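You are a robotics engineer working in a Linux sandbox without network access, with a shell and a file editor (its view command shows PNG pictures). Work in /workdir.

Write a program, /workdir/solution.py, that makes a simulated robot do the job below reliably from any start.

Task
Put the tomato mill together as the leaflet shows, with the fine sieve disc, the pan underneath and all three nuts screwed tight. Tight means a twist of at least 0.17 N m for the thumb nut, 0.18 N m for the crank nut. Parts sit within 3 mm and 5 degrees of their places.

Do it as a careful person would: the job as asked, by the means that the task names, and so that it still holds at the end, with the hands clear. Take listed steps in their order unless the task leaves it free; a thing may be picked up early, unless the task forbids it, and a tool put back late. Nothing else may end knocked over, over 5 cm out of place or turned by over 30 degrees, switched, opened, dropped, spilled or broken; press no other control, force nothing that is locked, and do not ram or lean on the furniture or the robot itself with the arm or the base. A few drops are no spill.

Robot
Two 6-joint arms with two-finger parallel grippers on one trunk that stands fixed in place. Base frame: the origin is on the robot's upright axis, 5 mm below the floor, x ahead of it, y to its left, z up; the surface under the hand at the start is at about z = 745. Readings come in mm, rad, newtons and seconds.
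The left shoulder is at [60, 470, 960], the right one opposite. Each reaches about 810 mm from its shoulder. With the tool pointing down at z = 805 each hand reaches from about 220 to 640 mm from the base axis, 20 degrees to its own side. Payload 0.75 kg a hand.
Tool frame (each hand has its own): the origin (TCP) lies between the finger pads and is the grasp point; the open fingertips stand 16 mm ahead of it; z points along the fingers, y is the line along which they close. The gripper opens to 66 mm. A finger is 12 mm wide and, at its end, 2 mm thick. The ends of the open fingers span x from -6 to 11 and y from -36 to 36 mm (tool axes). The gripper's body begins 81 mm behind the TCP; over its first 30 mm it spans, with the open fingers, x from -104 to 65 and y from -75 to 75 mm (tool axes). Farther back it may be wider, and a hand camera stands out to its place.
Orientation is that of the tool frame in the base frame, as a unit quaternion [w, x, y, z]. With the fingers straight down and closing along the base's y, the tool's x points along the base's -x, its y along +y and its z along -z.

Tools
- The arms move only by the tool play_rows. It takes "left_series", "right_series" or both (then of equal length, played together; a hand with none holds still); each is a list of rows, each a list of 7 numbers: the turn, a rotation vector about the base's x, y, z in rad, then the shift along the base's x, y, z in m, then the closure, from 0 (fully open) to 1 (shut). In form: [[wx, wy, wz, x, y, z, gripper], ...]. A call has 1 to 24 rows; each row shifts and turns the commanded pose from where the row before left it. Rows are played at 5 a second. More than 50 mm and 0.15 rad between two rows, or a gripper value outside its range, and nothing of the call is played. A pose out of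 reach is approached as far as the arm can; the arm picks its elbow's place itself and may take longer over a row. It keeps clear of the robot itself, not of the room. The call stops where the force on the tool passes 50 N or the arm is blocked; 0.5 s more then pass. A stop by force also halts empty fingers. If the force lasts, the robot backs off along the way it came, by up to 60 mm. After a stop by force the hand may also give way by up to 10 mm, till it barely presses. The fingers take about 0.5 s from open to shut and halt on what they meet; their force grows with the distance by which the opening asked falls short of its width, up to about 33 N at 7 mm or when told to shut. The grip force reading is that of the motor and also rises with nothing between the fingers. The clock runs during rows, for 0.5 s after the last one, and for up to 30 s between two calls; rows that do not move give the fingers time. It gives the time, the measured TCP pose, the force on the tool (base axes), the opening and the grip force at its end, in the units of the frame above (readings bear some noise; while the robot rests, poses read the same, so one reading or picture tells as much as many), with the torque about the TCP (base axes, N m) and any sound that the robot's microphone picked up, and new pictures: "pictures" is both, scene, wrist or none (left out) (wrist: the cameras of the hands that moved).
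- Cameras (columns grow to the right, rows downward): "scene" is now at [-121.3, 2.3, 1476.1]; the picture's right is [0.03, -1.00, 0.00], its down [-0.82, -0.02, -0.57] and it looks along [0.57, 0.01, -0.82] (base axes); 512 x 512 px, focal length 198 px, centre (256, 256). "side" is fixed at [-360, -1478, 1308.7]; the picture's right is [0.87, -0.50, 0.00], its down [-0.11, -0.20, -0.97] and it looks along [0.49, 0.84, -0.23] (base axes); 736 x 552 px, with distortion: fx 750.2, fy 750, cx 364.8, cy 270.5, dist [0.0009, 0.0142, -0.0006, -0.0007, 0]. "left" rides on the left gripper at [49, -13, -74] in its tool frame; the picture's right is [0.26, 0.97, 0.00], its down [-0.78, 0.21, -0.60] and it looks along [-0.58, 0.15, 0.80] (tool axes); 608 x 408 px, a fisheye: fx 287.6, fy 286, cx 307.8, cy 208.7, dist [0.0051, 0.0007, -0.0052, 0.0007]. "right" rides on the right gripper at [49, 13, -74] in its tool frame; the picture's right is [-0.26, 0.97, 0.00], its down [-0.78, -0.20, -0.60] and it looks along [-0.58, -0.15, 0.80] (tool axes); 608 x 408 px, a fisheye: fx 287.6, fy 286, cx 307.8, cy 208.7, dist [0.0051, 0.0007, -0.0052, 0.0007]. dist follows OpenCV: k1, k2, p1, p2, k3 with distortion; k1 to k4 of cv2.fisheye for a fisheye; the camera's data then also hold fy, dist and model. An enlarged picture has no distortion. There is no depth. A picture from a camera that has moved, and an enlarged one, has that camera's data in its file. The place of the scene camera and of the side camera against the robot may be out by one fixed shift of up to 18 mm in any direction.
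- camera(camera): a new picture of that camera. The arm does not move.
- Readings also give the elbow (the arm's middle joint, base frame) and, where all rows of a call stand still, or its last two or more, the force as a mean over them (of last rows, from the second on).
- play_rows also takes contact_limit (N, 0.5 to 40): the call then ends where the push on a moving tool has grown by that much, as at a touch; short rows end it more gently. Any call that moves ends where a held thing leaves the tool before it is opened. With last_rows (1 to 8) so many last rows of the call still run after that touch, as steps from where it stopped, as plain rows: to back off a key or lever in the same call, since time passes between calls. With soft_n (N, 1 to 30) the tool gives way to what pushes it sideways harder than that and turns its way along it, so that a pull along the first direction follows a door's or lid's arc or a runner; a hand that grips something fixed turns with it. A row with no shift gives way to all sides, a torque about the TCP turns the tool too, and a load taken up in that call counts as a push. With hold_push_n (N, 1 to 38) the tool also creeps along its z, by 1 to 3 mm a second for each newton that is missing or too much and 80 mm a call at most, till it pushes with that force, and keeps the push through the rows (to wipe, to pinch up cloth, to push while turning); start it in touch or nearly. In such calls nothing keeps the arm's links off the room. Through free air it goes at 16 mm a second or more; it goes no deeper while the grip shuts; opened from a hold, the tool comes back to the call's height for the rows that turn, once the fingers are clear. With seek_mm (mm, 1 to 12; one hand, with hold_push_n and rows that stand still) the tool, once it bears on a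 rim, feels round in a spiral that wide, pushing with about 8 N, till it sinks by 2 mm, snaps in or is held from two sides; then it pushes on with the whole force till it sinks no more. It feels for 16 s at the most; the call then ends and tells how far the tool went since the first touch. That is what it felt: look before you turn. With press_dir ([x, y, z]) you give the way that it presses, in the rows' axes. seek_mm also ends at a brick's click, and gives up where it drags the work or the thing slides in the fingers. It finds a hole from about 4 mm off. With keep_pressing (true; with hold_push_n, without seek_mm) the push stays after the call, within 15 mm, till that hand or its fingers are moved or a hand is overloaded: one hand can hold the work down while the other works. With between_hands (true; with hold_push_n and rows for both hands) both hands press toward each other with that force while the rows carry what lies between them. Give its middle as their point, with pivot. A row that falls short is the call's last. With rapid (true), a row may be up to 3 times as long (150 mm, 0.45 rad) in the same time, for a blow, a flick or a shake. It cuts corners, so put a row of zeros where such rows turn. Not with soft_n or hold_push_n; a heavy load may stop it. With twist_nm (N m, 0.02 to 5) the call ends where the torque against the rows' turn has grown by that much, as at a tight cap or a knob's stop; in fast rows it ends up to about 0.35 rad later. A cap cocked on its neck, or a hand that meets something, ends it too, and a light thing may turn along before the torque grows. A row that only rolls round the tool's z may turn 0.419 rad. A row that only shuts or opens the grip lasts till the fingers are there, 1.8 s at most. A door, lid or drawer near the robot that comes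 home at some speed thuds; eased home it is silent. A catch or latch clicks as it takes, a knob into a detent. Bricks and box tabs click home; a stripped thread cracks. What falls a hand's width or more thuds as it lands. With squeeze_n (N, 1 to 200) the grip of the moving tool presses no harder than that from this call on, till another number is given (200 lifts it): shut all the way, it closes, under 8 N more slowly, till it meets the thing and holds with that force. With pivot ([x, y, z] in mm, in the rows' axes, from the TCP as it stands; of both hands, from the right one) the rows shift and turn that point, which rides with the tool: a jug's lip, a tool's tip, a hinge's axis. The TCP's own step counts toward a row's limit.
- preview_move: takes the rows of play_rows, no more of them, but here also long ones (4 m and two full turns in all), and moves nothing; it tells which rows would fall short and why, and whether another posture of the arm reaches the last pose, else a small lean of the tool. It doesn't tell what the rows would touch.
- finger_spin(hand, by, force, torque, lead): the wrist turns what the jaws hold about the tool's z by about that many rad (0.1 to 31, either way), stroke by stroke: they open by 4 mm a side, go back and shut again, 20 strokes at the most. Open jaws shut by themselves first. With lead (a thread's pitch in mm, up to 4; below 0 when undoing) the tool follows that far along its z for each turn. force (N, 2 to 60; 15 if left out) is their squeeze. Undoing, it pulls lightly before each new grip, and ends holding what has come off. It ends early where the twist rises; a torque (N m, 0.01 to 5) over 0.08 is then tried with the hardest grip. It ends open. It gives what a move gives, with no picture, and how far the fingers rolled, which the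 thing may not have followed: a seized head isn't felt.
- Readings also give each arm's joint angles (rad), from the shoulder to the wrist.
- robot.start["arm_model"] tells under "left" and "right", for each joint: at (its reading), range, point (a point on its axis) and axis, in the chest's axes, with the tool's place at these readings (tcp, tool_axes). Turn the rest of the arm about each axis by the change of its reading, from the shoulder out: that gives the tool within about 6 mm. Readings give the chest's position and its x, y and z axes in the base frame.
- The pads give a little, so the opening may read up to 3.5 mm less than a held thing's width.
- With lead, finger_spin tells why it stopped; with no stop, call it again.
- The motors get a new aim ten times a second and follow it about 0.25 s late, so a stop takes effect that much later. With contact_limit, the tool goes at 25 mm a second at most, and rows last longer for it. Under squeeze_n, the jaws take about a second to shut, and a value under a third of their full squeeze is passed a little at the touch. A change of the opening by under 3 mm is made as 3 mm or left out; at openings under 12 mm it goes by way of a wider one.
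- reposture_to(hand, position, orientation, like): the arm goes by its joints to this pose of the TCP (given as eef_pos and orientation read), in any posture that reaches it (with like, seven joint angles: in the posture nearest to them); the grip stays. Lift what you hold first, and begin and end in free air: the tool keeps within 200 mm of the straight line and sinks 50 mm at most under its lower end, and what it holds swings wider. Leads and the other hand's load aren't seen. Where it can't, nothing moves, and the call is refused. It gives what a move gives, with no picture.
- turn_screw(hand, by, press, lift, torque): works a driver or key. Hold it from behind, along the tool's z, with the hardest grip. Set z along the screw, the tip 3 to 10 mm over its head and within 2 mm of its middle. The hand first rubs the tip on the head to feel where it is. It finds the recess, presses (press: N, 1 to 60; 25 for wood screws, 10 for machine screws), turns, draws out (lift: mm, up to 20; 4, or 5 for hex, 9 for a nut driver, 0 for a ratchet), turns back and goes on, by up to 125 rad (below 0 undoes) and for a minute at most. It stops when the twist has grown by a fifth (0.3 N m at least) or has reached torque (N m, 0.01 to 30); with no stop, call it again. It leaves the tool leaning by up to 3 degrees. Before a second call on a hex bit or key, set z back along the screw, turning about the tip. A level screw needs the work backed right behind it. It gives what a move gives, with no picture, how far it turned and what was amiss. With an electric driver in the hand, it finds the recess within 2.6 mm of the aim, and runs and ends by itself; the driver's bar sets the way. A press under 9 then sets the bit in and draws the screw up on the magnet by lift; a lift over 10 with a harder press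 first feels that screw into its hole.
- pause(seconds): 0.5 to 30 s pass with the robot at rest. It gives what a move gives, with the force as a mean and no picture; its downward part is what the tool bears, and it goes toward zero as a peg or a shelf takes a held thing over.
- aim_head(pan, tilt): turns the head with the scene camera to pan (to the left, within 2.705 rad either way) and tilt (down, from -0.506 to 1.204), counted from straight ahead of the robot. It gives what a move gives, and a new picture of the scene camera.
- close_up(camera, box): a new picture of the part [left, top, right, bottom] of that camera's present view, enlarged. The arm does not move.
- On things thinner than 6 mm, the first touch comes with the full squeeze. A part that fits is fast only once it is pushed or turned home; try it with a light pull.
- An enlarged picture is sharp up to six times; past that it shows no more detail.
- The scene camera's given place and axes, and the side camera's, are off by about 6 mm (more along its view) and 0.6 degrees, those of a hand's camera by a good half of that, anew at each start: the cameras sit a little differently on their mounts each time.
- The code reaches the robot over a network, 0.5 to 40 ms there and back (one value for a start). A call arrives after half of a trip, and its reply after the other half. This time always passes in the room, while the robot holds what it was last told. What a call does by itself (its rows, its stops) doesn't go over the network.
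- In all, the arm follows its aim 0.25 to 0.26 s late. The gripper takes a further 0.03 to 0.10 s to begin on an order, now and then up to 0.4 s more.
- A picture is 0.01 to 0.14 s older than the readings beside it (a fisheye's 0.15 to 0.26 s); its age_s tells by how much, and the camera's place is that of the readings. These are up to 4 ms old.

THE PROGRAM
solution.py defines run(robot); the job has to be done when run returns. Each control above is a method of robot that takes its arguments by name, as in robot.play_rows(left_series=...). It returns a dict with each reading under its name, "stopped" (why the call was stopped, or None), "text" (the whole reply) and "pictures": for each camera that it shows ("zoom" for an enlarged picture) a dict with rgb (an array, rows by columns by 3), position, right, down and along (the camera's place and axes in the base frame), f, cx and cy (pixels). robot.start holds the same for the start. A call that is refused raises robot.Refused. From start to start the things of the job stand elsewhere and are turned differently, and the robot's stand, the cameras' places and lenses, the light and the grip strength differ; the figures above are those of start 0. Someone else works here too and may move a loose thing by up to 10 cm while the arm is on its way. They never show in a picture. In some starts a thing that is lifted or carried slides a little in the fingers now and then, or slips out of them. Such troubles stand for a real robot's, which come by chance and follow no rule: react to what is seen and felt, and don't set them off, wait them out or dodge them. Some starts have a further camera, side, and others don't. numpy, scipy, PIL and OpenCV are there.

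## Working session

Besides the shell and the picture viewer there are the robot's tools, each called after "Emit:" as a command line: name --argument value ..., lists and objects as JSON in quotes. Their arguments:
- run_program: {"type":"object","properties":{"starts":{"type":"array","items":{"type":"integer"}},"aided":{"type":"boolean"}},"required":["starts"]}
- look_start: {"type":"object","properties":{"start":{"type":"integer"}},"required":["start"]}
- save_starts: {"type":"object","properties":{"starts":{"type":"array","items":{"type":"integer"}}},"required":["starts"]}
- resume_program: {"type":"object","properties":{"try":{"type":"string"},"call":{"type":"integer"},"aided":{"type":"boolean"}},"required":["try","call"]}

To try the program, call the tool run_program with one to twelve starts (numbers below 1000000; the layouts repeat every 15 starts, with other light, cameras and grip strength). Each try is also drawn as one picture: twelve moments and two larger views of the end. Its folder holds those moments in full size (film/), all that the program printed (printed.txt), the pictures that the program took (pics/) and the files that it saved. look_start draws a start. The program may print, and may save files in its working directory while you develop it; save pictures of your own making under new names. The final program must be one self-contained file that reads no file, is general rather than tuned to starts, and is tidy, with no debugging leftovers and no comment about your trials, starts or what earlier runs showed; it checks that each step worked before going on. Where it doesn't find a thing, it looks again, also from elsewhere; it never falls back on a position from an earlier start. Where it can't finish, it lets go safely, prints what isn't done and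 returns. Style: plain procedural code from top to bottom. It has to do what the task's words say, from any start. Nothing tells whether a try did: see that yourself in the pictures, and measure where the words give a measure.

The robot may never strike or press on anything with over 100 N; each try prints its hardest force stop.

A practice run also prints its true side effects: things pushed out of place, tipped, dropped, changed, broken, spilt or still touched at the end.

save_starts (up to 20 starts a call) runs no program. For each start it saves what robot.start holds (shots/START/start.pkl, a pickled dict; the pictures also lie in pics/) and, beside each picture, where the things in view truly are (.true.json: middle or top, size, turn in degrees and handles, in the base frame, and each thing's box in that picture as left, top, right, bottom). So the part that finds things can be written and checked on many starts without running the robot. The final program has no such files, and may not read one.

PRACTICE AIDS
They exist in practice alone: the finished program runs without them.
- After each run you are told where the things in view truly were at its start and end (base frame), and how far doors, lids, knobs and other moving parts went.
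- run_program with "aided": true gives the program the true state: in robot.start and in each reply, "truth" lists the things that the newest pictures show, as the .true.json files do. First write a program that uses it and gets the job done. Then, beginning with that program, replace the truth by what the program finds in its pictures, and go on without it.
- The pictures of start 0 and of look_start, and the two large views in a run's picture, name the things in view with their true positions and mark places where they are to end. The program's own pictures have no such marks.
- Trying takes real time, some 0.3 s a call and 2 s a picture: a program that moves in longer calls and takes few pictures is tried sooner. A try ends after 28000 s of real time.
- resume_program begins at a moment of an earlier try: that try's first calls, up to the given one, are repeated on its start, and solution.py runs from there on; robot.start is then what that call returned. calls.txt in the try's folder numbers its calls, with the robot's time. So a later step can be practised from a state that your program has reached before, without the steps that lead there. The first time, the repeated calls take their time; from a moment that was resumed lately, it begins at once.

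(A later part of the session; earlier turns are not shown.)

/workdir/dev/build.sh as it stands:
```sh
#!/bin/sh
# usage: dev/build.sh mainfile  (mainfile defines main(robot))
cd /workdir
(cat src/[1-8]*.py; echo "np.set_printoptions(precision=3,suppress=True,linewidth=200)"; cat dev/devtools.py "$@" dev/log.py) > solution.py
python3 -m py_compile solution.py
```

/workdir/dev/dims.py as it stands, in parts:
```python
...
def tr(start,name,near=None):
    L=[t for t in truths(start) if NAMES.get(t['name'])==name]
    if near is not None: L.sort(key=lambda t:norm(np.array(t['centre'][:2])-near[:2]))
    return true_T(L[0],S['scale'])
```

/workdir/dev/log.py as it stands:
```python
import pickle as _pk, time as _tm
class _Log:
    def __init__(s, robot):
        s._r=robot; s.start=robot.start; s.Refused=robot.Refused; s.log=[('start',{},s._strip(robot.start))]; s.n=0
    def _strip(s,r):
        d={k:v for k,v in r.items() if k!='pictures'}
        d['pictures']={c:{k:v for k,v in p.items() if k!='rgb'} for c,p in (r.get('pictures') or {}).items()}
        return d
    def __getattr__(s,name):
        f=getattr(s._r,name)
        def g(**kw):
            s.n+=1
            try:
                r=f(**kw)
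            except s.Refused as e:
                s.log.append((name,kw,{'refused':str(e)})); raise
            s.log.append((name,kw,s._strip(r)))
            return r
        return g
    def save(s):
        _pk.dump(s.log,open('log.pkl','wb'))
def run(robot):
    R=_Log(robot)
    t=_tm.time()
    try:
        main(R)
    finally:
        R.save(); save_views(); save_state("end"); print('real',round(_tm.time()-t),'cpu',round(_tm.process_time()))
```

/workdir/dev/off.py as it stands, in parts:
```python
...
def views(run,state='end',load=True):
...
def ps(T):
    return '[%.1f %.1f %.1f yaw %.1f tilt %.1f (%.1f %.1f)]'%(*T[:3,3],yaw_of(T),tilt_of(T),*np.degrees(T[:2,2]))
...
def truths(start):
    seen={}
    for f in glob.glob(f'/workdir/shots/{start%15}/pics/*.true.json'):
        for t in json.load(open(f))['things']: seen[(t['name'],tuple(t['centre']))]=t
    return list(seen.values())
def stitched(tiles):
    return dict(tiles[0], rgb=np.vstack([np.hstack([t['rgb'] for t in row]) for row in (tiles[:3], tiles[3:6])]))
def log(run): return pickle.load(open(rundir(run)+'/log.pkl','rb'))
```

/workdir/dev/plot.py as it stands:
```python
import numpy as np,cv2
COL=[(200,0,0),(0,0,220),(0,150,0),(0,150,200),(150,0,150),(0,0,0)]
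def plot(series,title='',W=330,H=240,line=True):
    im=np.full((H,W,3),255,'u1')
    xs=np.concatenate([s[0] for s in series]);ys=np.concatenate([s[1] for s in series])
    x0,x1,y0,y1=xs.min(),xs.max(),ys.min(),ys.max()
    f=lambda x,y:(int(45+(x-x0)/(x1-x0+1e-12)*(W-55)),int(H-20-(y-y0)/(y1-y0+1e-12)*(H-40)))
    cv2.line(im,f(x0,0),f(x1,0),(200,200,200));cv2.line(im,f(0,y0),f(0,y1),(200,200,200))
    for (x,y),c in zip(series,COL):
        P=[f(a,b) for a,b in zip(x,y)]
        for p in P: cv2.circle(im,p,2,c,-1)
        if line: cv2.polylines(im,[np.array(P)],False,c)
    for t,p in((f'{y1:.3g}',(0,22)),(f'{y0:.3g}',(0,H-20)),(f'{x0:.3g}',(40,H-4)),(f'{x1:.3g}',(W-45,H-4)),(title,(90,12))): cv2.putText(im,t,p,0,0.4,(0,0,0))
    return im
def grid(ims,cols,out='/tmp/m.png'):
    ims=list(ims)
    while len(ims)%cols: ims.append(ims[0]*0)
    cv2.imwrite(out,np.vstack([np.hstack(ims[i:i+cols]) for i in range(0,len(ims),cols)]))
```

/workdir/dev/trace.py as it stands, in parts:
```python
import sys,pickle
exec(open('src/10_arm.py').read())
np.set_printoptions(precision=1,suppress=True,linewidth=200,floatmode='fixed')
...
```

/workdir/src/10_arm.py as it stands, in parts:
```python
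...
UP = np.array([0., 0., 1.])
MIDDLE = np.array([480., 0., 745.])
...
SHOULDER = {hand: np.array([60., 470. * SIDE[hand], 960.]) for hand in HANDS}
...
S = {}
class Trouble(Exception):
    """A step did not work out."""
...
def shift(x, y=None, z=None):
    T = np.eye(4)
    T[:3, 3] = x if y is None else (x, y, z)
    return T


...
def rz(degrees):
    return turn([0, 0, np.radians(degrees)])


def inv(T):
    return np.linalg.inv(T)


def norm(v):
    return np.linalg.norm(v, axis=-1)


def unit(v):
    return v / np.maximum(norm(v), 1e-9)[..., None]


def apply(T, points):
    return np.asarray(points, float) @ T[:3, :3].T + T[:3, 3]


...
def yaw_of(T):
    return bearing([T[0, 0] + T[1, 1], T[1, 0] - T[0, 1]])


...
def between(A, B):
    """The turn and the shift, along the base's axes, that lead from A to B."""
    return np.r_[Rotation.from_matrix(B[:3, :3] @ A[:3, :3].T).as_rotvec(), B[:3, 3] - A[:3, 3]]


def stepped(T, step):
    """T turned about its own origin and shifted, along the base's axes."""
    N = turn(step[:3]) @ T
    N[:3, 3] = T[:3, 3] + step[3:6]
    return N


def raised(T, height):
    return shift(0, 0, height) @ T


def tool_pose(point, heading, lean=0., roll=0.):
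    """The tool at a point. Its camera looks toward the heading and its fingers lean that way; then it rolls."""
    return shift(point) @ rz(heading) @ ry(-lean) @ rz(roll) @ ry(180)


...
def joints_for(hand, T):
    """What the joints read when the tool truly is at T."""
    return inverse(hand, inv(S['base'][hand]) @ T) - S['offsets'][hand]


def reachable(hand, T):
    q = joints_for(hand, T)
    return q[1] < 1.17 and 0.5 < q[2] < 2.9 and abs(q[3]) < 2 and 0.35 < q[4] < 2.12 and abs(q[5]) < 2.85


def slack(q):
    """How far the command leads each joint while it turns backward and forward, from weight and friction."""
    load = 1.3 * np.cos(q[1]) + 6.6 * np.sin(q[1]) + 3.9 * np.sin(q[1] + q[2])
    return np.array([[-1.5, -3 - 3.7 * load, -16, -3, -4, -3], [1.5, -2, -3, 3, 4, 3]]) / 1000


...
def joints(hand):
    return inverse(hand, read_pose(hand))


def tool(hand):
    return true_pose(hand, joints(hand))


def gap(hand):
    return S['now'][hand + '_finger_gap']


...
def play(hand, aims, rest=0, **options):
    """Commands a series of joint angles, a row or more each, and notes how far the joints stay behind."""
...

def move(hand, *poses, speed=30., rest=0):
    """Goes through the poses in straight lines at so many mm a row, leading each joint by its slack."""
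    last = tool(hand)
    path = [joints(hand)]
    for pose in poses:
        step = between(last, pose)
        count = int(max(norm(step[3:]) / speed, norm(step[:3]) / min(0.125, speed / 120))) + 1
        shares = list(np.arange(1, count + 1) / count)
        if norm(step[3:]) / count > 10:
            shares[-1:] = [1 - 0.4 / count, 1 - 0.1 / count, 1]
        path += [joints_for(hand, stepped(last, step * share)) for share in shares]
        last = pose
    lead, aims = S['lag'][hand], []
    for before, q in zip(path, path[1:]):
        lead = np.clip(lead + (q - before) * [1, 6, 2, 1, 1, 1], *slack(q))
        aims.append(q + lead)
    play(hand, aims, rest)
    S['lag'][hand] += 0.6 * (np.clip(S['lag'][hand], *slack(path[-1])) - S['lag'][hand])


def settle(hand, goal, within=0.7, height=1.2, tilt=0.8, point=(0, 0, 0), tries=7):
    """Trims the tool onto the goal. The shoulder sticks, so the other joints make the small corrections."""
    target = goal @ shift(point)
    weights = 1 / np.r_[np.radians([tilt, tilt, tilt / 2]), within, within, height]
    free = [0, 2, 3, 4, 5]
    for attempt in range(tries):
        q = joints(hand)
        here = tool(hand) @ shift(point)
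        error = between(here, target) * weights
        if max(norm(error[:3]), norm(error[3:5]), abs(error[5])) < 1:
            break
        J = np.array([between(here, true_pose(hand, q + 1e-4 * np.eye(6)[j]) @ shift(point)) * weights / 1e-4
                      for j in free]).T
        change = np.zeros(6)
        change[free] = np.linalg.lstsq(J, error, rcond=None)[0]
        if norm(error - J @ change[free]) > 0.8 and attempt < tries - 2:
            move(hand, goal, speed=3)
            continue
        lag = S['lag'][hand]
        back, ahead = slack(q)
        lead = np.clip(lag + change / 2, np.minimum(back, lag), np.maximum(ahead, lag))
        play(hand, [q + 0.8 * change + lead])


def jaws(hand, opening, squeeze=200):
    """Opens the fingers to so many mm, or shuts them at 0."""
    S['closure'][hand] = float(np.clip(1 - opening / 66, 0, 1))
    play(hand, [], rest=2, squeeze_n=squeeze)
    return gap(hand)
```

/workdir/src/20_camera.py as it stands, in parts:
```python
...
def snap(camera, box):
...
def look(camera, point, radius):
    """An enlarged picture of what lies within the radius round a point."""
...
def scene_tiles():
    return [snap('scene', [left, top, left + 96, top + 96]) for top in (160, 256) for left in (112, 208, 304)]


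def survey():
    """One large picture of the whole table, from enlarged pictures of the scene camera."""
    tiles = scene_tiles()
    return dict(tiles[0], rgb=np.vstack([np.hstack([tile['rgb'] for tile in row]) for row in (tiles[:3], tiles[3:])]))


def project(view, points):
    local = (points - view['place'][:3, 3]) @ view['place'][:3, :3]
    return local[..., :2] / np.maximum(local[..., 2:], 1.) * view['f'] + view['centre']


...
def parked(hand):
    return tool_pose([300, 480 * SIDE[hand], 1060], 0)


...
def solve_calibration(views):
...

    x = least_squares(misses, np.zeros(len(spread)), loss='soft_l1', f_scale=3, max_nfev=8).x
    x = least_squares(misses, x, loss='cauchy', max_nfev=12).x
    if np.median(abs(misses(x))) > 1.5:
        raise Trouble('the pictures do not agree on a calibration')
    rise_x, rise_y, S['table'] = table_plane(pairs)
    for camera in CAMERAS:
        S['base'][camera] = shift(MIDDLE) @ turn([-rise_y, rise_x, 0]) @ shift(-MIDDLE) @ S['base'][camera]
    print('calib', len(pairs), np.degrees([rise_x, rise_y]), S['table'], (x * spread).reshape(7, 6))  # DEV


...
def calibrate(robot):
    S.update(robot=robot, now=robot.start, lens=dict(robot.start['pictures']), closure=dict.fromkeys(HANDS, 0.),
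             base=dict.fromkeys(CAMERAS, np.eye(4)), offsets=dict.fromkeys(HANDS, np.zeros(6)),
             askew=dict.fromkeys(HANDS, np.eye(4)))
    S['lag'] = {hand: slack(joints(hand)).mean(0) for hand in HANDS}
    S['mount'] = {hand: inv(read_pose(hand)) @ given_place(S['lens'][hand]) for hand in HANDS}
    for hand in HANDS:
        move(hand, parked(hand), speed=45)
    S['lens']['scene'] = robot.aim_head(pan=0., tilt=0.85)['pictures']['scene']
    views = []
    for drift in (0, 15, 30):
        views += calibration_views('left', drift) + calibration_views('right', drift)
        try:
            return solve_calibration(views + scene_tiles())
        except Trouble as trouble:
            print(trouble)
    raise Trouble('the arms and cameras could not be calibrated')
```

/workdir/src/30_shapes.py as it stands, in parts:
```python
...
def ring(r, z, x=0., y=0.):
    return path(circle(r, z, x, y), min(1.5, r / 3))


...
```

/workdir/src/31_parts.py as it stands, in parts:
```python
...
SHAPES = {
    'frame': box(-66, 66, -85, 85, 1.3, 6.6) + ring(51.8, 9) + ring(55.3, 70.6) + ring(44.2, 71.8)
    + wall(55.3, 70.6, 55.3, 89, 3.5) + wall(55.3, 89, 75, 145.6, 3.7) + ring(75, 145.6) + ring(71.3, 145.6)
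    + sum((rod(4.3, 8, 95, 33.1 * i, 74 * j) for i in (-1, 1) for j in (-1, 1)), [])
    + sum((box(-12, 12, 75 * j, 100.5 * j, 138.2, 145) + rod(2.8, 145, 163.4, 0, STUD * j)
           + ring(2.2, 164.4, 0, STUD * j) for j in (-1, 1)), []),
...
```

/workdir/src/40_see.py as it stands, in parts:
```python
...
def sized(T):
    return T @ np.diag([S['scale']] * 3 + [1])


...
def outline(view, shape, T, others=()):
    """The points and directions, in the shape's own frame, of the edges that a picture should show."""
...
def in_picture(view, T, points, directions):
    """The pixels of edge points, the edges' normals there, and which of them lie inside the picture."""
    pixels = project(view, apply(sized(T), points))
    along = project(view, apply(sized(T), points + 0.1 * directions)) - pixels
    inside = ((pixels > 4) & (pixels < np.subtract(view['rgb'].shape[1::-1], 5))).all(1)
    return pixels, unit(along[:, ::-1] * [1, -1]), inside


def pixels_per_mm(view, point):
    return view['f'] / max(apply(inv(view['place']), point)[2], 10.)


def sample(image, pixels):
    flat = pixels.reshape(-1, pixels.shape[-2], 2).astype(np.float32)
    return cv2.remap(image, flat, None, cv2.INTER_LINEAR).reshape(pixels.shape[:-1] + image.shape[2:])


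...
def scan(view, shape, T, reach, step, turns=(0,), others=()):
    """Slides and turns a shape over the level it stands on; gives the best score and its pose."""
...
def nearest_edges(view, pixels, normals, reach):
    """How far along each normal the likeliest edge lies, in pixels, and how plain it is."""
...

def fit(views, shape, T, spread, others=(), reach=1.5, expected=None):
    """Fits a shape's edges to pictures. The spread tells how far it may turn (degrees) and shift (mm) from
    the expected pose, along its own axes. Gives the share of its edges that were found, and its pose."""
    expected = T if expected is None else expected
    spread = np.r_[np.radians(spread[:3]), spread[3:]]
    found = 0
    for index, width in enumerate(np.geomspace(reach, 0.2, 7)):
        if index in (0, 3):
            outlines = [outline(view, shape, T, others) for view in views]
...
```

View /tmp/m.png

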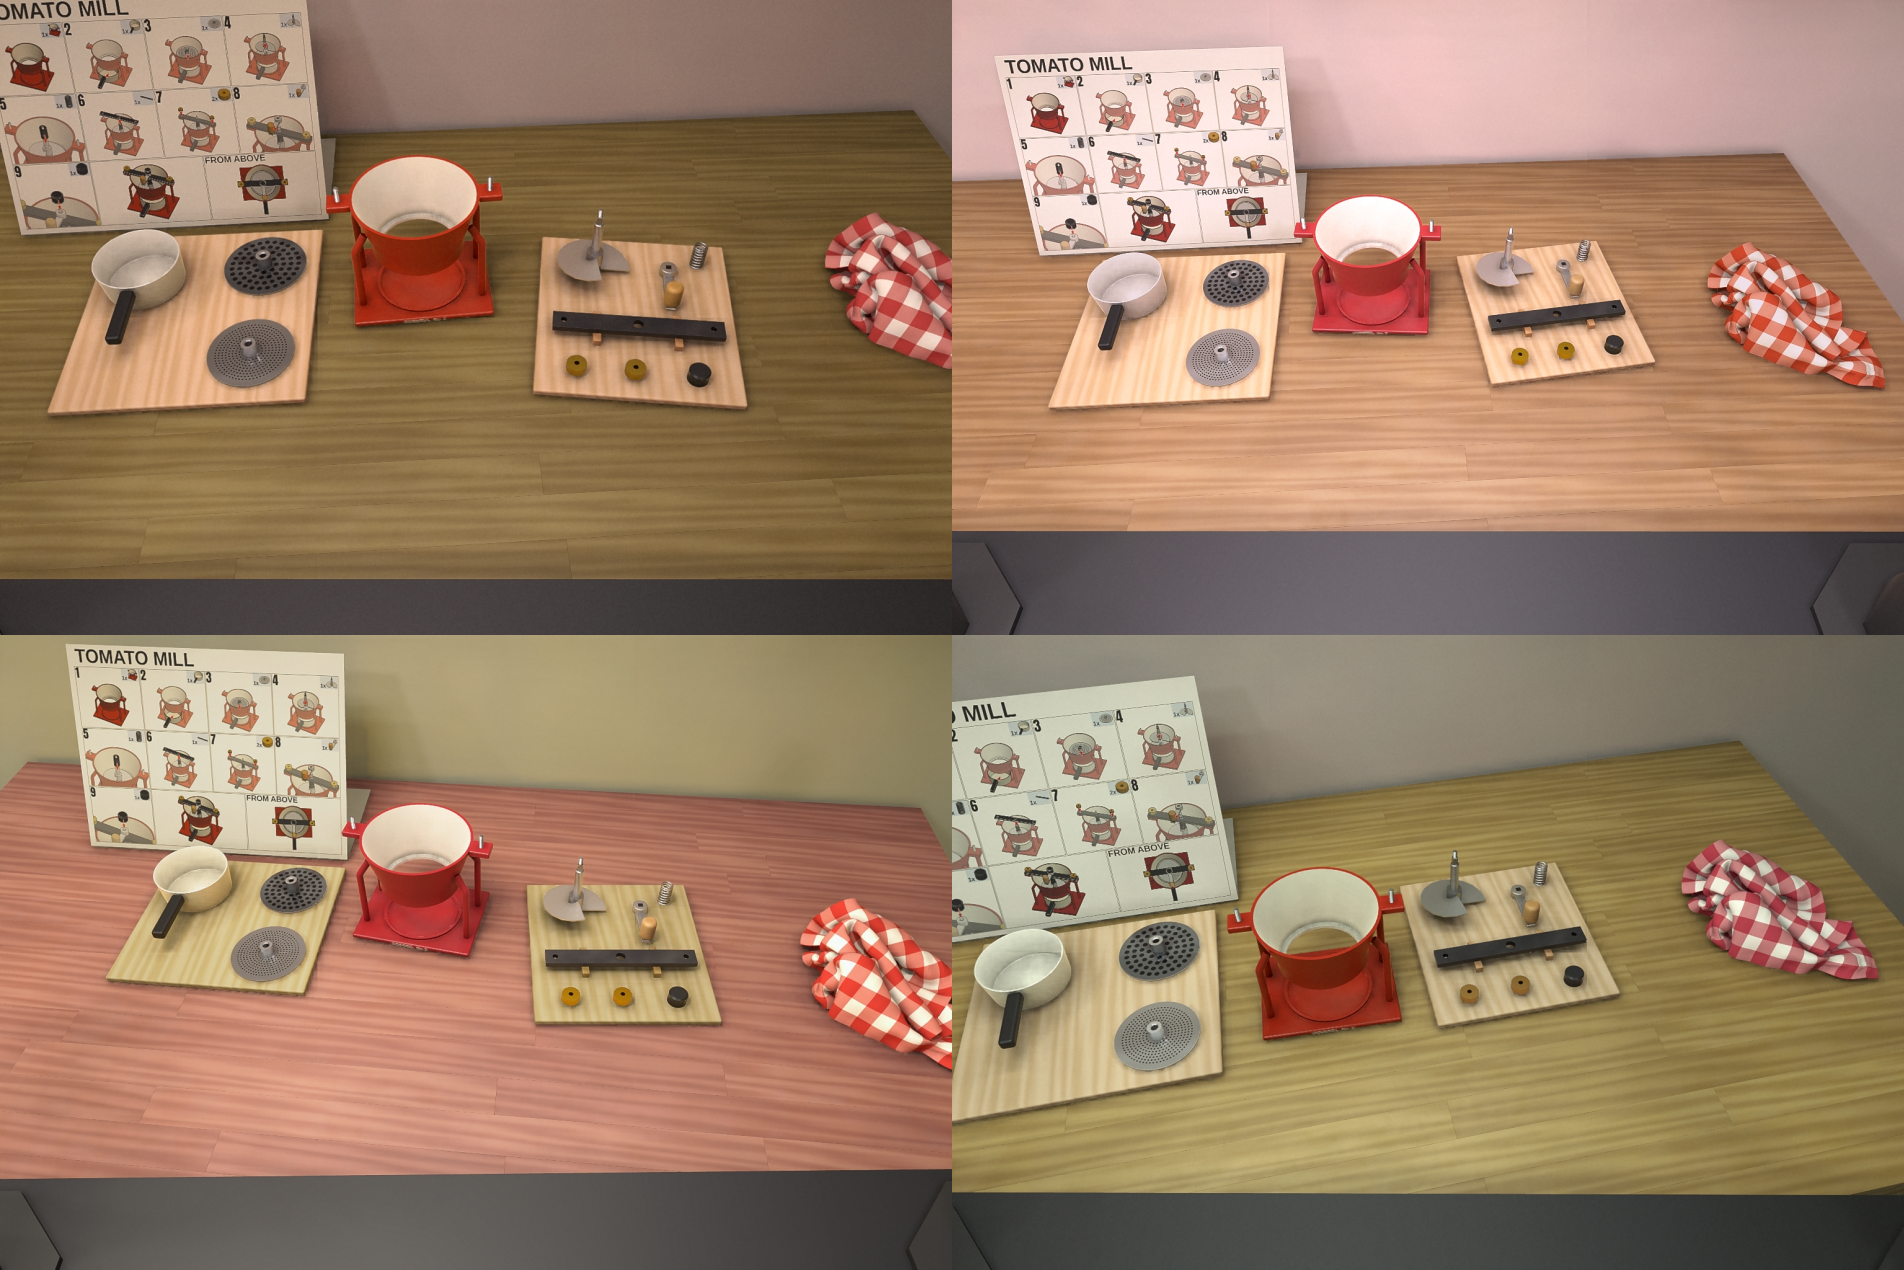

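```bash
cd /workdir && python3 - <<'E'
s=open('src/20_camera.py').read()
s=s.replace('''    return [snap('scene', [left, top, left + 96, top + 96]) for top in (160, 256) for left in (112, 208, 304)]''','''    lens = S['lens']['scene']
    size = 2 * round(lens['f'] / 4)
    corners = [np.round([lens['cx'] + i * size, lens['cy'] + j * size]) for j in (-1, 0) for i in (-1.5, -0.5, 0.5)]
    return [snap('scene', np.r_[corner, corner + size]) for corner in corners]''')
open('src/20_camera.py','w').write(s)
E
cat > /tmp/a.py <<'E'
exec(open('dev/off.py').read());exec(open('dev/dims.py').read())
import time
def search(view,name,level,turns,step):
    C=[scan(view,SHAPES[name],shift(x,y,level),30,step,turns) for x in range(330,760,60) for y in range(-540,620,60)]
    C.sort(key=lambda c:-c[0]);out=[]
    for s,T in C[:10]:
        s2,T=scan(view,SHAPES[name],T,step,1,(-4,-2,0,2,4) if len(turns)>1 else (0,))
        f,T=fit([view],SHAPES[name],T,[.01,.01,3,5,5,.01])
        if all(norm(T[:3,3]-o[3][:3,3])>15 for o in out): out.append((s,scan(view,SHAPES[name],T,0,1)[0],f,T))
    return sorted(out,key=lambda c:-c[1])
for st in map(int,sys.argv[1:]):
    V=views('10_%d'%st);view=stitched(V[20:26]);S['scale']=[t for t in truths(st) if t['name']=='mill frame'][0]['size'][0]/201
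    for name,dz,step in(('frame',0,5),('pan',10.5,4),('disc',10.5,3),('rotor',14,3),('spring',10,2),('bar',19,3),('crank',10,2.5),('thumb nut',10,2),('crank nut',10,2)):
        t=time.time()
        R=search(view,name,S['table']+dz*S['scale'],(-16,-8,0,8,16) if name in('frame','pan','rotor','bar','crank') else (0,),step)
        print(st,name,'%.1fs'%(time.time()-t),' | '.join('%.2f %.2f %.2f %s'%(a,b,c,'OK' if norm((tr(st,name,T[:3,3])-T)[:2,3])<8 else T[:2,3].astype(int)) for a,b,c,T in R[:3]))
E
(python3 /tmp/a.py 1 2 > /tmp/o0 2>&1 &  python3 /tmp/a.py 4 7 > /tmp/o5 2>&1; wait; cat /tmp/o0 /tmp/o5)
```

```text
1 frame 11.1s 0.68 0.75 0.81 OK | 0.27 0.31 0.34 [483 295] | 0.28 0.24 0.21 [ 484 -146]
1 pan 3.1s 0.67 0.84 0.82 OK | 0.41 0.41 0.29 [552 210] | 0.41 0.39 0.35 [525 208]
1 disc 0.7s 0.73 0.78 0.75 OK | 0.70 0.70 0.50 [635 288] | 0.42 0.45 0.36 [ 526 -523]
1 rotor 3.6s 0.57 0.64 0.71 OK | 0.42 0.40 0.51 [358 537] | 0.39 0.36 0.42 [543 612]
1 spring 0.9s 0.65 0.64 0.72 OK | 0.55 0.63 0.61 [622 283] | 0.67 0.60 0.39 [ 562 -227]
1 bar 2.6s 0.69 0.89 0.96 OK | 0.45 0.48 0.60 [ 422 -153] | 0.43 0.43 0.44 [534  92]
1 crank 4.7s 0.55 0.64 0.80 OK | 0.38 0.42 0.46 [ 596 -503] | 0.44 0.41 0.46 [573 451]
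1 thumb nut 0.7s 0.80 0.87 0.94 OK | 0.83 0.87 0.94 OK | 0.70 0.65 0.65 [ 448 -242]
1 crank nut 0.9s 0.84 0.85 0.86 OK | 0.76 0.74 0.42 [ 459 -103] | 0.75 0.72 0.41 [ 452 -170]
2 frame 11.6s 0.70 0.75 0.79 OK | 0.27 0.27 0.34 [465 290] | 0.29 0.26 0.25 [ 499 -173]
2 pan 3.1s 0.67 0.84 0.89 OK | 0.40 0.42 0.41 [687 -54] | 0.39 0.42 0.39 [692 217]
2 disc 0.7s 0.70 0.77 0.74 OK | 0.64 0.68 0.67 [614 283] | 0.56 0.52 0.31 [ 464 -139]
2 rotor 3.5s 0.50 0.59 0.70 OK | 0.33 0.32 0.35 [536 -12] | 0.30 0.31 0.34 [526 138]
2 spring 0.9s 0.62 0.65 0.64 [ 512 -568] | 0.61 0.65 0.74 OK | 0.56 0.57 0.53 [ 474 -524]
2 bar 2.5s 0.77 0.89 0.93 OK | 0.47 0.49 0.60 [518  86] | 0.50 0.49 0.60 [554 589]
2 crank 5.0s 0.63 0.67 0.72 OK | 0.40 0.43 0.49 [661 221] | 0.45 0.42 0.39 [552 447]
2 thumb nut 0.7s 0.83 0.86 0.95 OK | 0.81 0.85 0.92 OK | 0.74 0.69 0.66 [ 488 -276]
2 crank nut 0.9s 0.85 0.87 0.87 OK | 0.78 0.77 0.47 [ 474 -205] | 0.77 0.75 0.51 [ 463 -140]
4 frame 11.2s 0.69 0.78 0.80 OK | 0.31 0.24 0.27 [602 101] | 0.29 0.23 0.31 [ 481 -153]
4 pan 3.1s 0.75 0.83 0.88 OK | 0.40 0.39 0.31 [667 -21] | 0.38 0.38 0.49 [570 213]
4 disc 0.7s 0.67 0.74 0.77 OK | 0.65 0.65 0.42 [667 279] | 0.59 0.56 0.32 [ 450 -114]
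4 rotor 3.6s 0.54 0.57 0.72 OK | 0.34 0.35 0.55 [410 607] | 0.35 0.34 0.30 [603   4]
4 spring 1.0s 0.57 0.57 0.46 [ 403 -500] | 0.55 0.56 0.47 [ 366 -511] | 0.54 0.55 0.35 [ 446 -491]
4 bar 2.7s 0.77 0.85 0.94 OK | 0.46 0.48 0.56 [ 416 -165] | 0.49 0.47 0.41 [536 115]
4 crank 4.9s 0.57 0.61 0.78 OK | 0.46 0.47 0.51 [663 -11] | 0.48 0.46 0.49 [692  17]
4 thumb nut 0.7s 0.83 0.86 0.93 OK | 0.81 0.85 0.92 OK | 0.72 0.65 0.65 [ 449 -252]
4 crank nut 0.9s 0.85 0.87 0.86 OK | 0.78 0.77 0.43 [ 449 -113] | 0.76 0.73 0.44 [ 448 -180]
7 frame 11.7s 0.70 0.74 0.77 OK | 0.26 0.25 0.26 [697 367] | 0.27 0.23 0.22 [406 335]
7 pan 3.1s 0.72 0.85 0.89 OK | 0.44 0.42 0.40 [580 623] | 0.47 0.41 0.32 [447 596]
7 disc 0.6s 0.76 0.80 0.81 OK | 0.69 0.71 0.51 [552 357] | 0.42 0.42 0.46 [470 620]
7 rotor 3.4s 0.54 0.66 0.81 OK | 0.60 0.58 0.57 [373 595] | 0.34 0.32 0.38 [733 295]
7 spring 0.9s 0.64 0.67 0.62 [ 569 -501] | 0.69 0.66 0.30 [ 605 -136] | 0.59 0.60 0.72 OK
7 bar 2.5s 0.66 0.87 0.93 OK | 0.53 0.59 0.69 [543 -85] | 0.46 0.45 0.42 [425  98]
7 crank 4.7s 0.53 0.67 0.81 OK | 0.39 0.42 0.46 [ 638 -423] | 0.42 0.41 0.38 [606 298]
7 thumb nut 0.7s 0.81 0.86 0.94 OK | 0.77 0.85 0.94 OK | 0.71 0.66 0.63 [ 502 -182]
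7 crank nut 0.9s 0.84 0.86 0.87 OK | 0.77 0.75 0.50 [470 -48] | 0.73 0.72 0.49 [ 485 -112]
```

```bash
cd /workdir && cat > /tmp/a.py <<'E'
exec(open('dev/off.py').read());exec(open('dev/dims.py').read())
def cover(view,shape,T):
    mask=np.zeros(view['rgb'].shape[:2],np.uint8)
    for kind,_,pts in shape:
        if kind=='solid': cv2.fillConvexPoly(mask,cv2.convexHull(project(view,apply(sized(T),pts)).round().astype(np.int32)),1)
    return mask>0
R={}
for st in range(8):
    V=views('10_%d'%st);view=stitched(V[20:26]);S['scale']=[t for t in truths(st) if t['name']=='mill frame'][0]['size'][0]/201
    for name in SHAPES:
        T=scan(view,SHAPES[name],tr(st,name),7,1)[1]
        m=cover(view,SHAPES[name],T);c=view['rgb'][m].astype(float)+10
        ref=np.median(view['rgb'][(cv2.dilate(m.astype('u1'),np.ones((25,25)))>0)&~m],0)+10
        c=np.log(c);sat=np.percentile(c.max(1)-c.min(1),[30,70]);c=np.median(c,0)
        R.setdefault(name,[]).append('%.2f %.2f %.2f s%.2f %.2f'%(c[1]-np.log(ref[1]),c[0]-c[1],c[1]-c[2],*sat))
for n in R: print(n,' | '.join(R[n]))
E
python3 /tmp/a.py
```

```text
frame -0.71 0.90 0.23 s0.15 1.26 | -0.44 1.04 0.46 s0.29 1.66 | -0.52 1.00 -0.05 s0.16 1.09 | -0.68 0.90 0.14 s0.10 1.18 | -0.59 1.08 0.00 s0.25 1.19 | -0.70 1.17 -0.01 s0.23 1.30 | -0.58 1.00 0.30 s0.27 1.43 | -0.82 0.98 0.37 s0.20 1.50
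pan 0.27 -0.02 0.10 s0.09 0.12 | 0.22 0.11 0.12 s0.21 0.27 | 0.15 0.12 0.02 s0.11 0.18 | 0.32 -0.02 0.09 s0.03 0.11 | 0.22 0.09 0.21 s0.23 0.46 | 0.21 0.09 0.13 s0.19 0.29 | 0.20 0.16 0.09 s0.17 0.32 | 0.30 -0.01 0.12 s0.11 0.14
disc -0.25 0.00 0.05 s0.05 0.07 | -0.50 0.12 0.07 s0.17 0.20 | -0.30 0.11 0.02 s0.11 0.13 | -0.28 -0.03 0.05 s0.04 0.06 | -0.36 0.09 0.08 s0.16 0.18 | -0.46 0.07 0.07 s0.13 0.15 | -0.26 0.16 0.05 s0.20 0.23 | -0.26 0.01 0.08 s0.08 0.10
rotor -0.06 0.02 0.09 s0.09 0.13 | 0.15 0.17 0.13 s0.27 0.31 | 0.11 0.15 0.04 s0.16 0.19 | -0.10 0.00 0.09 s0.07 0.11 | 0.18 0.12 0.13 s0.23 0.26 | -0.08 0.11 0.10 s0.17 0.21 | -0.05 0.20 0.05 s0.23 0.26 | -0.16 0.01 0.12 s0.11 0.14
spring -0.30 0.10 0.13 s0.11 0.29 | -0.35 0.18 0.23 s0.27 0.48 | -0.30 0.20 0.14 s0.22 0.38 | -0.43 0.03 0.14 s0.11 0.25 | -0.17 0.19 0.22 s0.29 0.49 | -0.49 0.16 0.22 s0.31 0.50 | -0.25 0.24 0.18 s0.29 0.51 | -0.30 0.07 0.18 s0.14 0.30
bar -0.92 0.00 0.02 s0.02 0.18 | -0.97 0.14 0.02 s0.14 0.29 | -0.93 0.11 -0.01 s0.10 0.23 | -0.84 -0.03 0.01 s0.03 0.08 | -0.74 0.08 0.05 s0.13 0.30 | -0.98 0.08 0.04 s0.11 0.21 | -0.92 0.18 0.03 s0.18 0.38 | -0.95 0.02 0.03 s0.05 0.19
thumb nut -0.44 0.25 1.33 s1.40 1.64 | -0.45 0.31 1.12 s1.34 1.49 | -0.42 0.31 1.42 s1.52 1.78 | -0.30 0.25 0.77 s0.98 1.06 | -0.32 0.35 1.75 s1.76 2.16 | -0.45 0.31 1.10 s1.39 1.46 | -0.45 0.46 0.88 s1.25 1.38 | -0.39 0.24 0.63 s0.85 0.90
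crank -0.13 0.08 0.28 s0.23 0.59 | -0.23 0.21 0.40 s0.43 0.94 | -0.26 0.18 0.17 s0.24 0.60 | -0.24 0.04 0.19 s0.12 0.51 | -0.13 0.15 0.31 s0.35 0.74 | -0.27 0.16 0.22 s0.31 0.67 | -0.28 0.25 0.39 s0.43 1.02 | -0.31 0.12 0.27 s0.25 0.70
crank nut -1.09 0.00 0.05 s0.04 0.37 | -1.13 0.13 0.08 s0.17 0.44 | -1.12 0.12 0.03 s0.13 0.44 | -1.09 -0.01 0.01 s0.03 0.24 | -0.98 0.10 0.10 s0.18 0.53 | -1.18 0.08 0.06 s0.13 0.43 | -1.16 0.21 0.02 s0.21 0.49 | -1.11 0.00 0.07 s0.05 0.30
```

```bash
cd /workdir
python3 - <<'E'
s=open('src/10_arm.py').read()
a=s.index("def move(hand");b=s.index("def settle")
s=s[:a]+'''def move(hand, *poses, speed=30., rest=0, straight=True):
    """Goes through the poses at so many mm a row, in straight lines or by its joints, leading each by its slack."""
    last = tool(hand)
    path = [joints(hand)]
    for pose in poses:
        step, start = between(last, pose), path[-1]
        change = joints_for(hand, pose) - start
        angle = norm(step[:3]) if straight else abs(change).max()
        count = int(max(norm(step[3:]) / speed, angle / min(0.125, speed / 120))) + 1
        shares = list(np.arange(1, count + 1) / count)
        if norm(step[3:]) / count > 10:
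            shares[-1:] = [1 - 0.4 / count, 1 - 0.1 / count, 1]
        path += [joints_for(hand, stepped(last, step * k)) if straight else start + change * k for k in shares]
        last = pose
    lead, aims = S['lag'][hand], []
    for before, q in zip(path, path[1:]):
        lead = np.clip(lead + (q - before) * [1, 6, 2, 1, 1, 1], *slack(q))
        aims.append(q + lead)
    play(hand, aims, rest)
    S['lag'][hand] += 0.6 * (np.clip(S['lag'][hand], *slack(path[-1])) - S['lag'][hand])


def eased(hand, T):
    """The pose, leaned away from the shoulder as little as brings it within reach."""
    across = np.cross(unit((T[:3, 3] - SHOULDER[hand]) * [1, 1, 0]), UP)
    for lean in sorted(range(-60, 70), key=abs):
        pose = stepped(T, np.r_[across * np.radians(lean), 0, 0, 0])
        if reachable(hand, pose):
            return pose
    raise Trouble('the %s arm cannot reach there' % hand)


def travel(hand, goal, height, speed=35.):
    """Goes up to a height over the table, across, and down to the goal."""
    start, end = (eased(hand, raised(T, max(S['table'] + height - T[2, 3], 0))) for T in (tool(hand), goal))
    if start[2, 3] > tool(hand)[2, 3] + 3:
        move(hand, start, speed=speed)
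    move(hand, end, speed=speed, straight=False)
    if end[2, 3] > goal[2, 3]:
        move(hand, goal, speed=speed)


'''+s[b:]
open('src/10_arm.py','w').write(s)

s=open('src/40_see.py').read()
a=s.index("def fit(views")
s=s[:a]+'''def fit(views, shape, T, spread, others=(), reach=1.5, expected=None, growth=1e-9):
    """Fits a shape's edges to pictures. The spread tells how far it may turn (degrees) and shift (mm) from
    the expected pose, along its own axes; with growth, the common scale of all things is fitted too.
    Gives the share of its edges that were found, and its pose."""
    expected = T if expected is None else expected
    spread = np.r_[np.radians(spread[:3]), spread[3:], growth]
    nudges = [stepped(np.eye(4), 1e-4 * e) for e in np.eye(6)] + [np.diag([1.0001] * 3 + [1])]
    found = 0
    for index, width in enumerate(np.geomspace(reach, 0.2, 7)):
        if index in (0, 3):
            outlines = [outline(view, shape, T, others) for view in views]
        rows, misses, hits = [np.diag(1 / spread)], [-np.r_[between(np.eye(4), inv(expected) @ T), 0] / spread], []
        for view, (points, directions) in zip(views, outlines):
            pixels, normals, inside = in_picture(view, T, points, directions)
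            if inside.sum() < 6:
                continue
            points, pixels, normals = points[inside], pixels[inside], normals[inside]
            zoom = pixels_per_mm(view, apply(sized(T), points.mean(0)))
            window = max(width * zoom, 1.5)
            miss, plain = nearest_edges(view, pixels, normals, window)
            J = np.array([((project(view, apply(sized(T @ nudge), points)) - pixels) * normals).sum(1) / 1e-4
                          for nudge in nudges]).T
            weight = np.sqrt(plain / (1 + (miss / (0.7 * window)) ** 2)) / max(0.5 * zoom, 1.5)
            rows.append(J * weight[:, None])
            misses.append(miss * weight)
            hits.append(np.sqrt(plain) * (abs(miss) < max(0.35 * zoom, 1.2)))
        if sum(map(len, hits)) < 12:
            return 0., T
        step = np.linalg.lstsq(np.vstack(rows), np.concatenate(misses), rcond=None)[0]
        T = T @ stepped(np.eye(4), step)
        S['scale'] *= 1 + step[6]
        found = np.concatenate(hits).mean()
    return found, T


def tint_miss(view, name, T):
    """How far the colour of what covers a thing's place is from that thing's colour."""
    mask = np.zeros(view['rgb'].shape[:2], np.uint8)
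    for kind, _, corners in SHAPES[name]:
        if kind == 'solid':
            cv2.fillConvexPoly(mask, cv2.convexHull(project(view, apply(sized(T), corners)).astype(np.int32)), 1)
    if mask.sum() < 20:
        return 1.
    red, green, blue = np.log(view['rgb'][mask > 0] + 10.).mean(0)
    low, high = TINTS.get(name, TINTS['grey'])
    tint = np.array([red - green, green - blue])
    return norm(tint - np.clip(tint, low, high))


def sightings(view, name, places, reach, step, turns, others=()):
    """The likeliest poses of a thing near the given places, each with its score, the best first."""
    shape = SHAPES[name] + TEXTURES.get(name, [])
    rough = sorted((scan(view, shape, T, reach, step, turns, others) for T in places), key=lambda seen: -seen[0])
    rough = sorted(rough[:30], key=lambda seen: tint_miss(view, name, seen[1]) - seen[0])
    out = []
    for _, T in rough[:6]:
        T = scan(view, shape, T, step, step / 3, (-4, -2, 0, 2, 4) if len(turns) > 1 else (0,), others)[1]
        found, T = fit([view], SHAPES[name], T, [0.01, 0.01, 3, 5, 5, 0.01], others)
        if all(norm(T[:3, 3] - other[:3, 3]) > 15 for _, other in out):
            out.append(((found + scan(view, shape, T, 0, 1, (0,), others)[0]) / 2 - tint_miss(view, name, T), T))
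    return sorted(out, key=lambda seen: -seen[0])


'''
open('src/40_see.py','w').write(s)
s=open('src/31_parts.py').read()
s=s.rstrip()+'''
TEXTURES = {'spring': sum((ring(8.9, z) for z in (9, 16, 23)), [])}
ROUND = ('disc', 'spring', 'thumb nut', 'crank nut')

# The ranges of log(red / green) and log(green / blue).
TINTS = {'grey': ([-0.2, -0.2], [0.3, 0.35]), 'frame': ([0.3, -0.3], [1.3, 0.7]),
         'crank': ([-0.1, -0.1], [0.4, 0.7]), 'thumb nut': ([0., 0.45], [0.7, 2.5])}


'''
open('src/31_parts.py','w').write(s)
E
cat > src/50_find.py <<'E'
# ---------------------------------------------------------------- finding things

# How high over the table each thing stands as it is laid out, and how fine a search for it has to be.
LAID_OUT = {'frame': (0, 5), 'pan': (10.5, 4), 'disc': (10.5, 3), 'rotor': (14, 3), 'spring': (10, 2),
            'bar': (19, 3), 'thumb nut': (10, 2), 'crank': (10, 2.5), 'crank nut': (10, 2)}


def is_coarse(view, T):
    """Whether a sieve disc has large holes: then its pattern outlasts a blur."""
    spots = np.dstack(np.meshgrid(np.arange(-45, 45, 0.5), np.arange(-45, 45, 0.5), [2.]))
    tones = np.log(sample(view['rgb'], project(view, apply(sized(T), spots))).mean(2) + 10)
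    pattern = cv2.GaussianBlur(tones, (0, 0), 3) - cv2.GaussianBlur(tones, (0, 0), 6)
    print('coarse', np.median(abs(pattern[abs(norm(spots) - 29) < 11])))  # DEV
    return np.median(abs(pattern[abs(norm(spots) - 29) < 11])) > 0.04


def search(view, name, level, turns):
    """Looks for a thing that stands upright at a level, all over the table."""
    step = LAID_OUT[name][1]
    reach = 12 * step
    places = [shift(x, y, S['table'] + level * S['scale'])
              for x in np.arange(220 + reach, 760, 2 * reach) for y in np.arange(-560, 660, 2 * reach)]
    seen = sightings(view, name, places, reach, step, (0,) if name in ROUND else turns)
    print(name, [(round(float(score), 2), T[:2, 3].astype(int).tolist()) for score, T in seen[:3]])  # DEV
    return [T for score, T in seen if score > 0.55 and not (name == 'disc' and is_coarse(view, T))]


E
cat > /tmp/a.py <<'E'
exec(open('dev/off.py').read());exec(open('dev/dims.py').read())
import time
for st in map(int,sys.argv[1:]):
    V=views('10_%d'%st);view=stitched(V[20:26]);S['scale']=1.02;t=time.time()
    T=search(view,'frame',0,(-16,-8,0,8,16))[0]
    f,T=fit([view],SHAPES['frame'],T,[.01,.01,3,5,5,.01],reach=3,growth=.05);s1=S['scale']
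    f,T=fit([view]+V[:20],SHAPES['frame'],T,[.01,.01,3,5,5,2],reach=1.5,growth=.05)
    print(st,'scale',s1,S['scale'],[t for t in truths(st) if t['name']=='mill frame'][0]['size'][0]/201,f,ps(T),S['table'],time.time()-t)
    for name in list(LAID_OUT)[1:]:
        R=search(view,name,LAID_OUT[name][0],(-16,-8,0,8,16))
        if not R or norm((tr(st,name,R[0][:3,3])-R[0])[:2,3])>9: print('   BAD')
    print(time.time()-t)
E
(python3 /tmp/a.py 1 2 5 > /tmp/o0 2>&1 &  python3 /tmp/a.py 4 7 6 > /tmp/o5 2>&1; wait; cat /tmp/o0 /tmp/o5)
```

```text
frame [(0.6, [609, 83]), (0.23, [492, -145]), (0.19, [584, 83])]
1 scale 1.010520526695458 1.010535847409402 1.0099502487562189 0.7450177311999057 [609.7 83.2 745.5 yaw 6.4 tilt 0.0 (0.0 0.0)] 745.4832271076913 6.0689074993133545
pan [(0.83, [603, 434]), (0.37, [557, 211]), (0.33, [620, 220])]
disc [(0.77, [487, 278]), (0.6, [634, 288]), (0.4, [453, -167])]
coarse 0.008411477264259393
coarse 0.11818503823796034
rotor [(0.67, [620, -137]), (0.36, [357, 535]), (0.3, [426, -57])]
spring [(0.64, [635, -274]), (0.55, [482, -508]), (0.52, [622, 283])]
bar [(0.93, [516, -180]), (0.65, [518, -162]), (0.54, [422, -153])]
thumb nut [(0.91, [454, -170]), (0.9, [461, -103]), (0.42, [580, -234])]
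crank [(0.72, [616, -233]), (0.43, [574, 452]), (0.41, [484, 214])]
crank nut [(0.86, [448, -241]), (0.44, [611, -232]), (0.44, [606, 319])]
23.823090314865112
frame [(0.57, [583, 71]), (0.23, [492, 585]), (0.22, [454, 581])]
2 scale 1.0008674126387394 0.9949211881524855 1.0 0.7333766208197423 [584.8 69.7 735.1 yaw -1.7 tilt 0.0 (0.0 -0.0)] 734.3754909471676 5.486887693405151
pan [(0.87, [584, 432]), (0.4, [692, 215]), (0.36, [508, 201])]
disc [(0.76, [469, 274]), (0.68, [614, 283]), (0.43, [464, -140])]
coarse 0.01153530390454982
coarse 0.12487476064531666
rotor [(0.64, [626, -133]), (0.28, [725, 197]), (0.27, [412, 193])]
spring [(0.64, [673, -261]), (0.56, [462, -513]), (0.51, [480, -481])]
bar [(0.91, [537, -200]), (0.53, [554, 588]), (0.44, [684, 266])]
thumb nut [(0.91, [476, -206]), (0.89, [465, -140]), (0.35, [488, -276])]
crank [(0.7, [646, -225]), (0.47, [661, 221]), (0.4, [656, -68])]
crank nut [(0.87, [487, -276]), (0.49, [609, -241]), (0.41, [605, -496])]
23.446674823760986
frame [(0.58, [526, -75]), (0.2, [575, -77]), (0.19, [460, -63])]
5 scale 1.0243123024004275 1.0425370914405714 1.044776119402985 0.7410807557846669 [524.0 -72.9 738.1 yaw -8.1 tilt 0.0 (-0.0 0.0)] 737.4631957145386 5.426028728485107
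pan [(0.88, [643, 270]), (0.38, [516, 63]), (0.33, [620, 54])]
disc [(0.79, [495, 138]), (0.74, [640, 116]), (0.38, [658, 119])]
coarse 0.016111919988770484
coarse 0.13360808103579114
rotor [(0.72, [564, -282]), (0.33, [524, 573]), (0.3, [722, 0])]
spring [(0.7, [566, -424]), (0.41, [495, -369]), (0.35, [534, -371])]
bar [(0.94, [453, -317]), (0.65, [457, -297]), (0.48, [499, -552])]
thumb nut [(0.92, [390, -300]), (0.92, [403, -232]), (0.32, [377, -373])]
crank [(0.77, [552, -380]), (0.47, [616, 293]), (0.41, [481, 73])]
crank nut [(0.88, [377, -373]), (0.47, [510, -379]), (0.42, [621, 153])]
22.654542684555054
frame [(0.55, [618, 83]), (0.24, [571, 585]), (0.23, [609, 98])]
Traceback (most recent call last):
  File "/tmp/a.py", line 5, in <module>
    T=search(view,'frame',0,(-16,-8,0,8,16))[0]
      ~~~~~~~~~~~~~~~~~~~~~~~~~~~~~~~~~~~~~~^^^
IndexError: list index out of range
```

```bash
cd /workdir && cat > src/50_find.py <<'E'
# ---------------------------------------------------------------- finding things

# How high over the table each thing is laid out, how fine the search for it is, and the least score that counts.
SEARCH = {'frame': (0, 5, 0.38), 'pan': (10.5, 4, 0.58), 'disc': (10.5, 3, 0.55), 'rotor': (14, 3, 0.48),
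          'spring': (10, 2, 0.5), 'bar': (19, 3, 0.7), 'thumb nut': (10, 2, 0.65), 'crank': (10, 2.5, 0.55),
          'crank nut': (10, 2, 0.65)}


def is_coarse(view, T):
    """Whether a sieve disc has large holes: then its pattern outlasts a blur."""
    spots = np.dstack(np.meshgrid(np.arange(-45, 45, 0.5), np.arange(-45, 45, 0.5), [2.]))
    tones = np.log(sample(view['rgb'], project(view, apply(sized(T), spots))).mean(2) + 10)
    pattern = cv2.GaussianBlur(tones, (0, 0), 3) - cv2.GaussianBlur(tones, (0, 0), 6)
    return np.median(abs(pattern[abs(norm(spots) - 29) < 11])) > 0.05


def search(view, name, near=MIDDLE, radius=650, turns=range(-16, 17, 8), level=None):
    """Looks for a thing that stands upright within a radius round a point; gives its likely poses."""
    laid_out, step, least = SEARCH[name]
    reach = 12 * step
    height = S['table'] + (laid_out if level is None else level) * S['scale']
    places = [shift(x, y, height) for x in np.arange(220 + reach, 760, 2 * reach)
              for y in np.arange(-560, 660, 2 * reach) if np.hypot(x - near[0], y - near[1]) < radius]
    seen = sightings(view, name, places, reach, step, (0,) if name in ROUND else turns)
    print(name, [(round(float(score), 2), T[:2, 3].astype(int).tolist()) for score, T in seen[:3]])  # DEV
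    return [T for score, T in seen if score > least and not (name == 'disc' and is_coarse(view, T))]


def take_stock(views):
    view = survey()
    S['scale'] = 1.02
    T = search(view, 'frame')[0]
    for pictures, reach in (([view], 4), ([view] + views, 2), ([view] + views, 1)):
        T = fit(pictures, SHAPES['frame'], T, [0.01, 0.01, 3, 5, 5, 2], reach=reach, growth=0.05)[1]
    S['table'] = T[2, 3]
    S['at'] = {'frame': T}
    S['home'] = T
    for name in ('pan', 'disc', 'bar'):
        S['at'][name] = search(view, name)[0]
    for name in ('rotor', 'spring', 'crank', 'thumb nut', 'crank nut'):
        S['at'][name] = search(view, name, S['at']['bar'][:3, 3], 190)[0]


E
sed -i 's/            return solve_calibration(views + scene_tiles())/            solve_calibration(views + scene_tiles())\n            return views/; s/, (x \* spread).reshape(7, 6))  # DEV/)  # DEV/' src/20_camera.py
cat > dev/res.sh <<'E'
#!/bin/sh
# usage: dev/res.sh RUN STATE MAINFILE : build a program that resumes from a saved state
cd /workdir
python3 - "$1" "$2" <<'P' > /tmp/blob.py
import sys,base64,pickle,glob
r,s=sys.argv[1].split('_');f='/workdir/runs/%03d_start%s/state_%s.pkl'%(int(r),s,sys.argv[2]);b=open(f,'rb').read()
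print('BLOB=%r'%base64.b64encode(b).decode());print(f,'call',pickle.loads(b)['call'],file=sys.stderr)
P
dev/build.sh /tmp/blob.py "$3"
E
chmod +x dev/res.sh
cat > dev/devtools.py <<'E'
import pickle as _pk
_VIEWS=[]
_snap=snap
def snap(camera,box):
    v=_snap(camera,box)
    v['id']=len(_VIEWS)
    _VIEWS.append({k:(a.copy() if hasattr(a,'copy') else a) for k,a in v.items() if k!='rgb'}|{'call':S['robot'].n,'tag':S.get('tag',''),'fits':[]})
    cv2.imwrite('v_%03d.jpg'%v['id'],v['rgb'][...,::-1],[cv2.IMWRITE_JPEG_QUALITY,97,cv2.IMWRITE_JPEG_SAMPLING_FACTOR,cv2.IMWRITE_JPEG_SAMPLING_FACTOR_444])
    return v
_fit=fit
def fit(views,shape,T,*a,**k):
    f,N=_fit(views,shape,T,*a,**k)
    name=([n for n in SHAPES if SHAPES[n] is shape]+['?'])[0]
    for v in views:
        if v['rgb'].shape[1]<1000: _VIEWS[v['id']]['fits'].append((name,T,N,f))
    return f,N
def save_state(name):
    _pk.dump({k:v for k,v in S.items() if k not in('robot','lens','now')}|{'now':{k:v for k,v in S['now'].items() if k!='pictures'},'lens':{c:{a:(b if a!='rgb' else b.shape) for a,b in p.items()} for c,p in S['lens'].items()},'call':S['robot'].n},open('state_%s.pkl'%name,'wb'))
def save_views():
    _pk.dump(_VIEWS,open('views.pkl','wb'))
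def load_state(robot,blob=None):
    import base64
    S.update(_pk.loads(base64.b64decode(blob or BLOB)));S['robot']=robot;robot.n=S['call']
    for p in S['lens'].values(): p['rgb']=np.zeros(p['rgb'],'u1')
    if 'left_eef_pos' in robot.start: S['now']=robot.start
def ps(T):
    return '[%.1f %.1f %.1f yaw %.1f tilt %.1f %.1f]'%(*T[:3,3],yaw_of(T),*np.degrees(T[:2,2]))
def truth(*names):
    for t in S['robot'].camera(camera='scene').get('truth',[]):
        if any(n in t['name'] for n in names): print('   TRUE',t['name'],t['centre'],t.get('yaw',0)+90,t.get('tilt'),t['foot_top_z'])
E
cat > dev/e7.py <<'E'
def rim_grip(T,angle,lean=22):
    return T@tool_pose(rz(angle)[:3,0]*73.9*S['scale']+UP*(145.6*S['scale']+1),angle+180,lean,90)
def see_mill(T):
    v=look('scene',T[:3,3]+80*UP,170)
    s,T=scan(v,SHAPES['frame'],T,40,4,range(-60,61,6))
    f,T=fit([v],SHAPES['frame'],T,[.01,.01,5,5,5,.01],reach=4)
    return f,T
def main(robot):
    load_state(robot)
    take_stock([])
    print(S['scale'],{n:ps(T) for n,T in S['at'].items()})
    T=S['at']['frame'];h='left'
    jaws(h,30)
    G=rim_grip(T,165)
    print(joints_for(h,G))
    travel(h,G@shift(0,0,-40),240);move(h,G,speed=10);settle(h,G,1.5,2,2)
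    print(jaws(h,0));save_state('grip')
    for x,y,yaw in((400,T[1,3],0),(300,T[1,3],0),(300,T[1,3],-30),(300,T[1,3],-60),(300,T[1,3],-90),(280,-45,-90)):
        N=shift(x,y,T[2,3])@rz(yaw)
        move(h,eased(h,rim_grip(N,165)),speed=10)
        f,M=see_mill(N)
        print(x,y,yaw,f,ps(M),gap(h),S['now']['left_ft_force'],S['now']['left_wrist_torque'],between(tool(h),rim_grip(N,165)))
    jaws(h,30);move(h,tool(h)@shift(0,0,-40));travel(h,parked(h),240)
    truth('frame')
E
dev/res.sh 10_0 calib dev/e7.py
```

```text
/workdir/runs/010_start0/state_calib.pkl call 51
```

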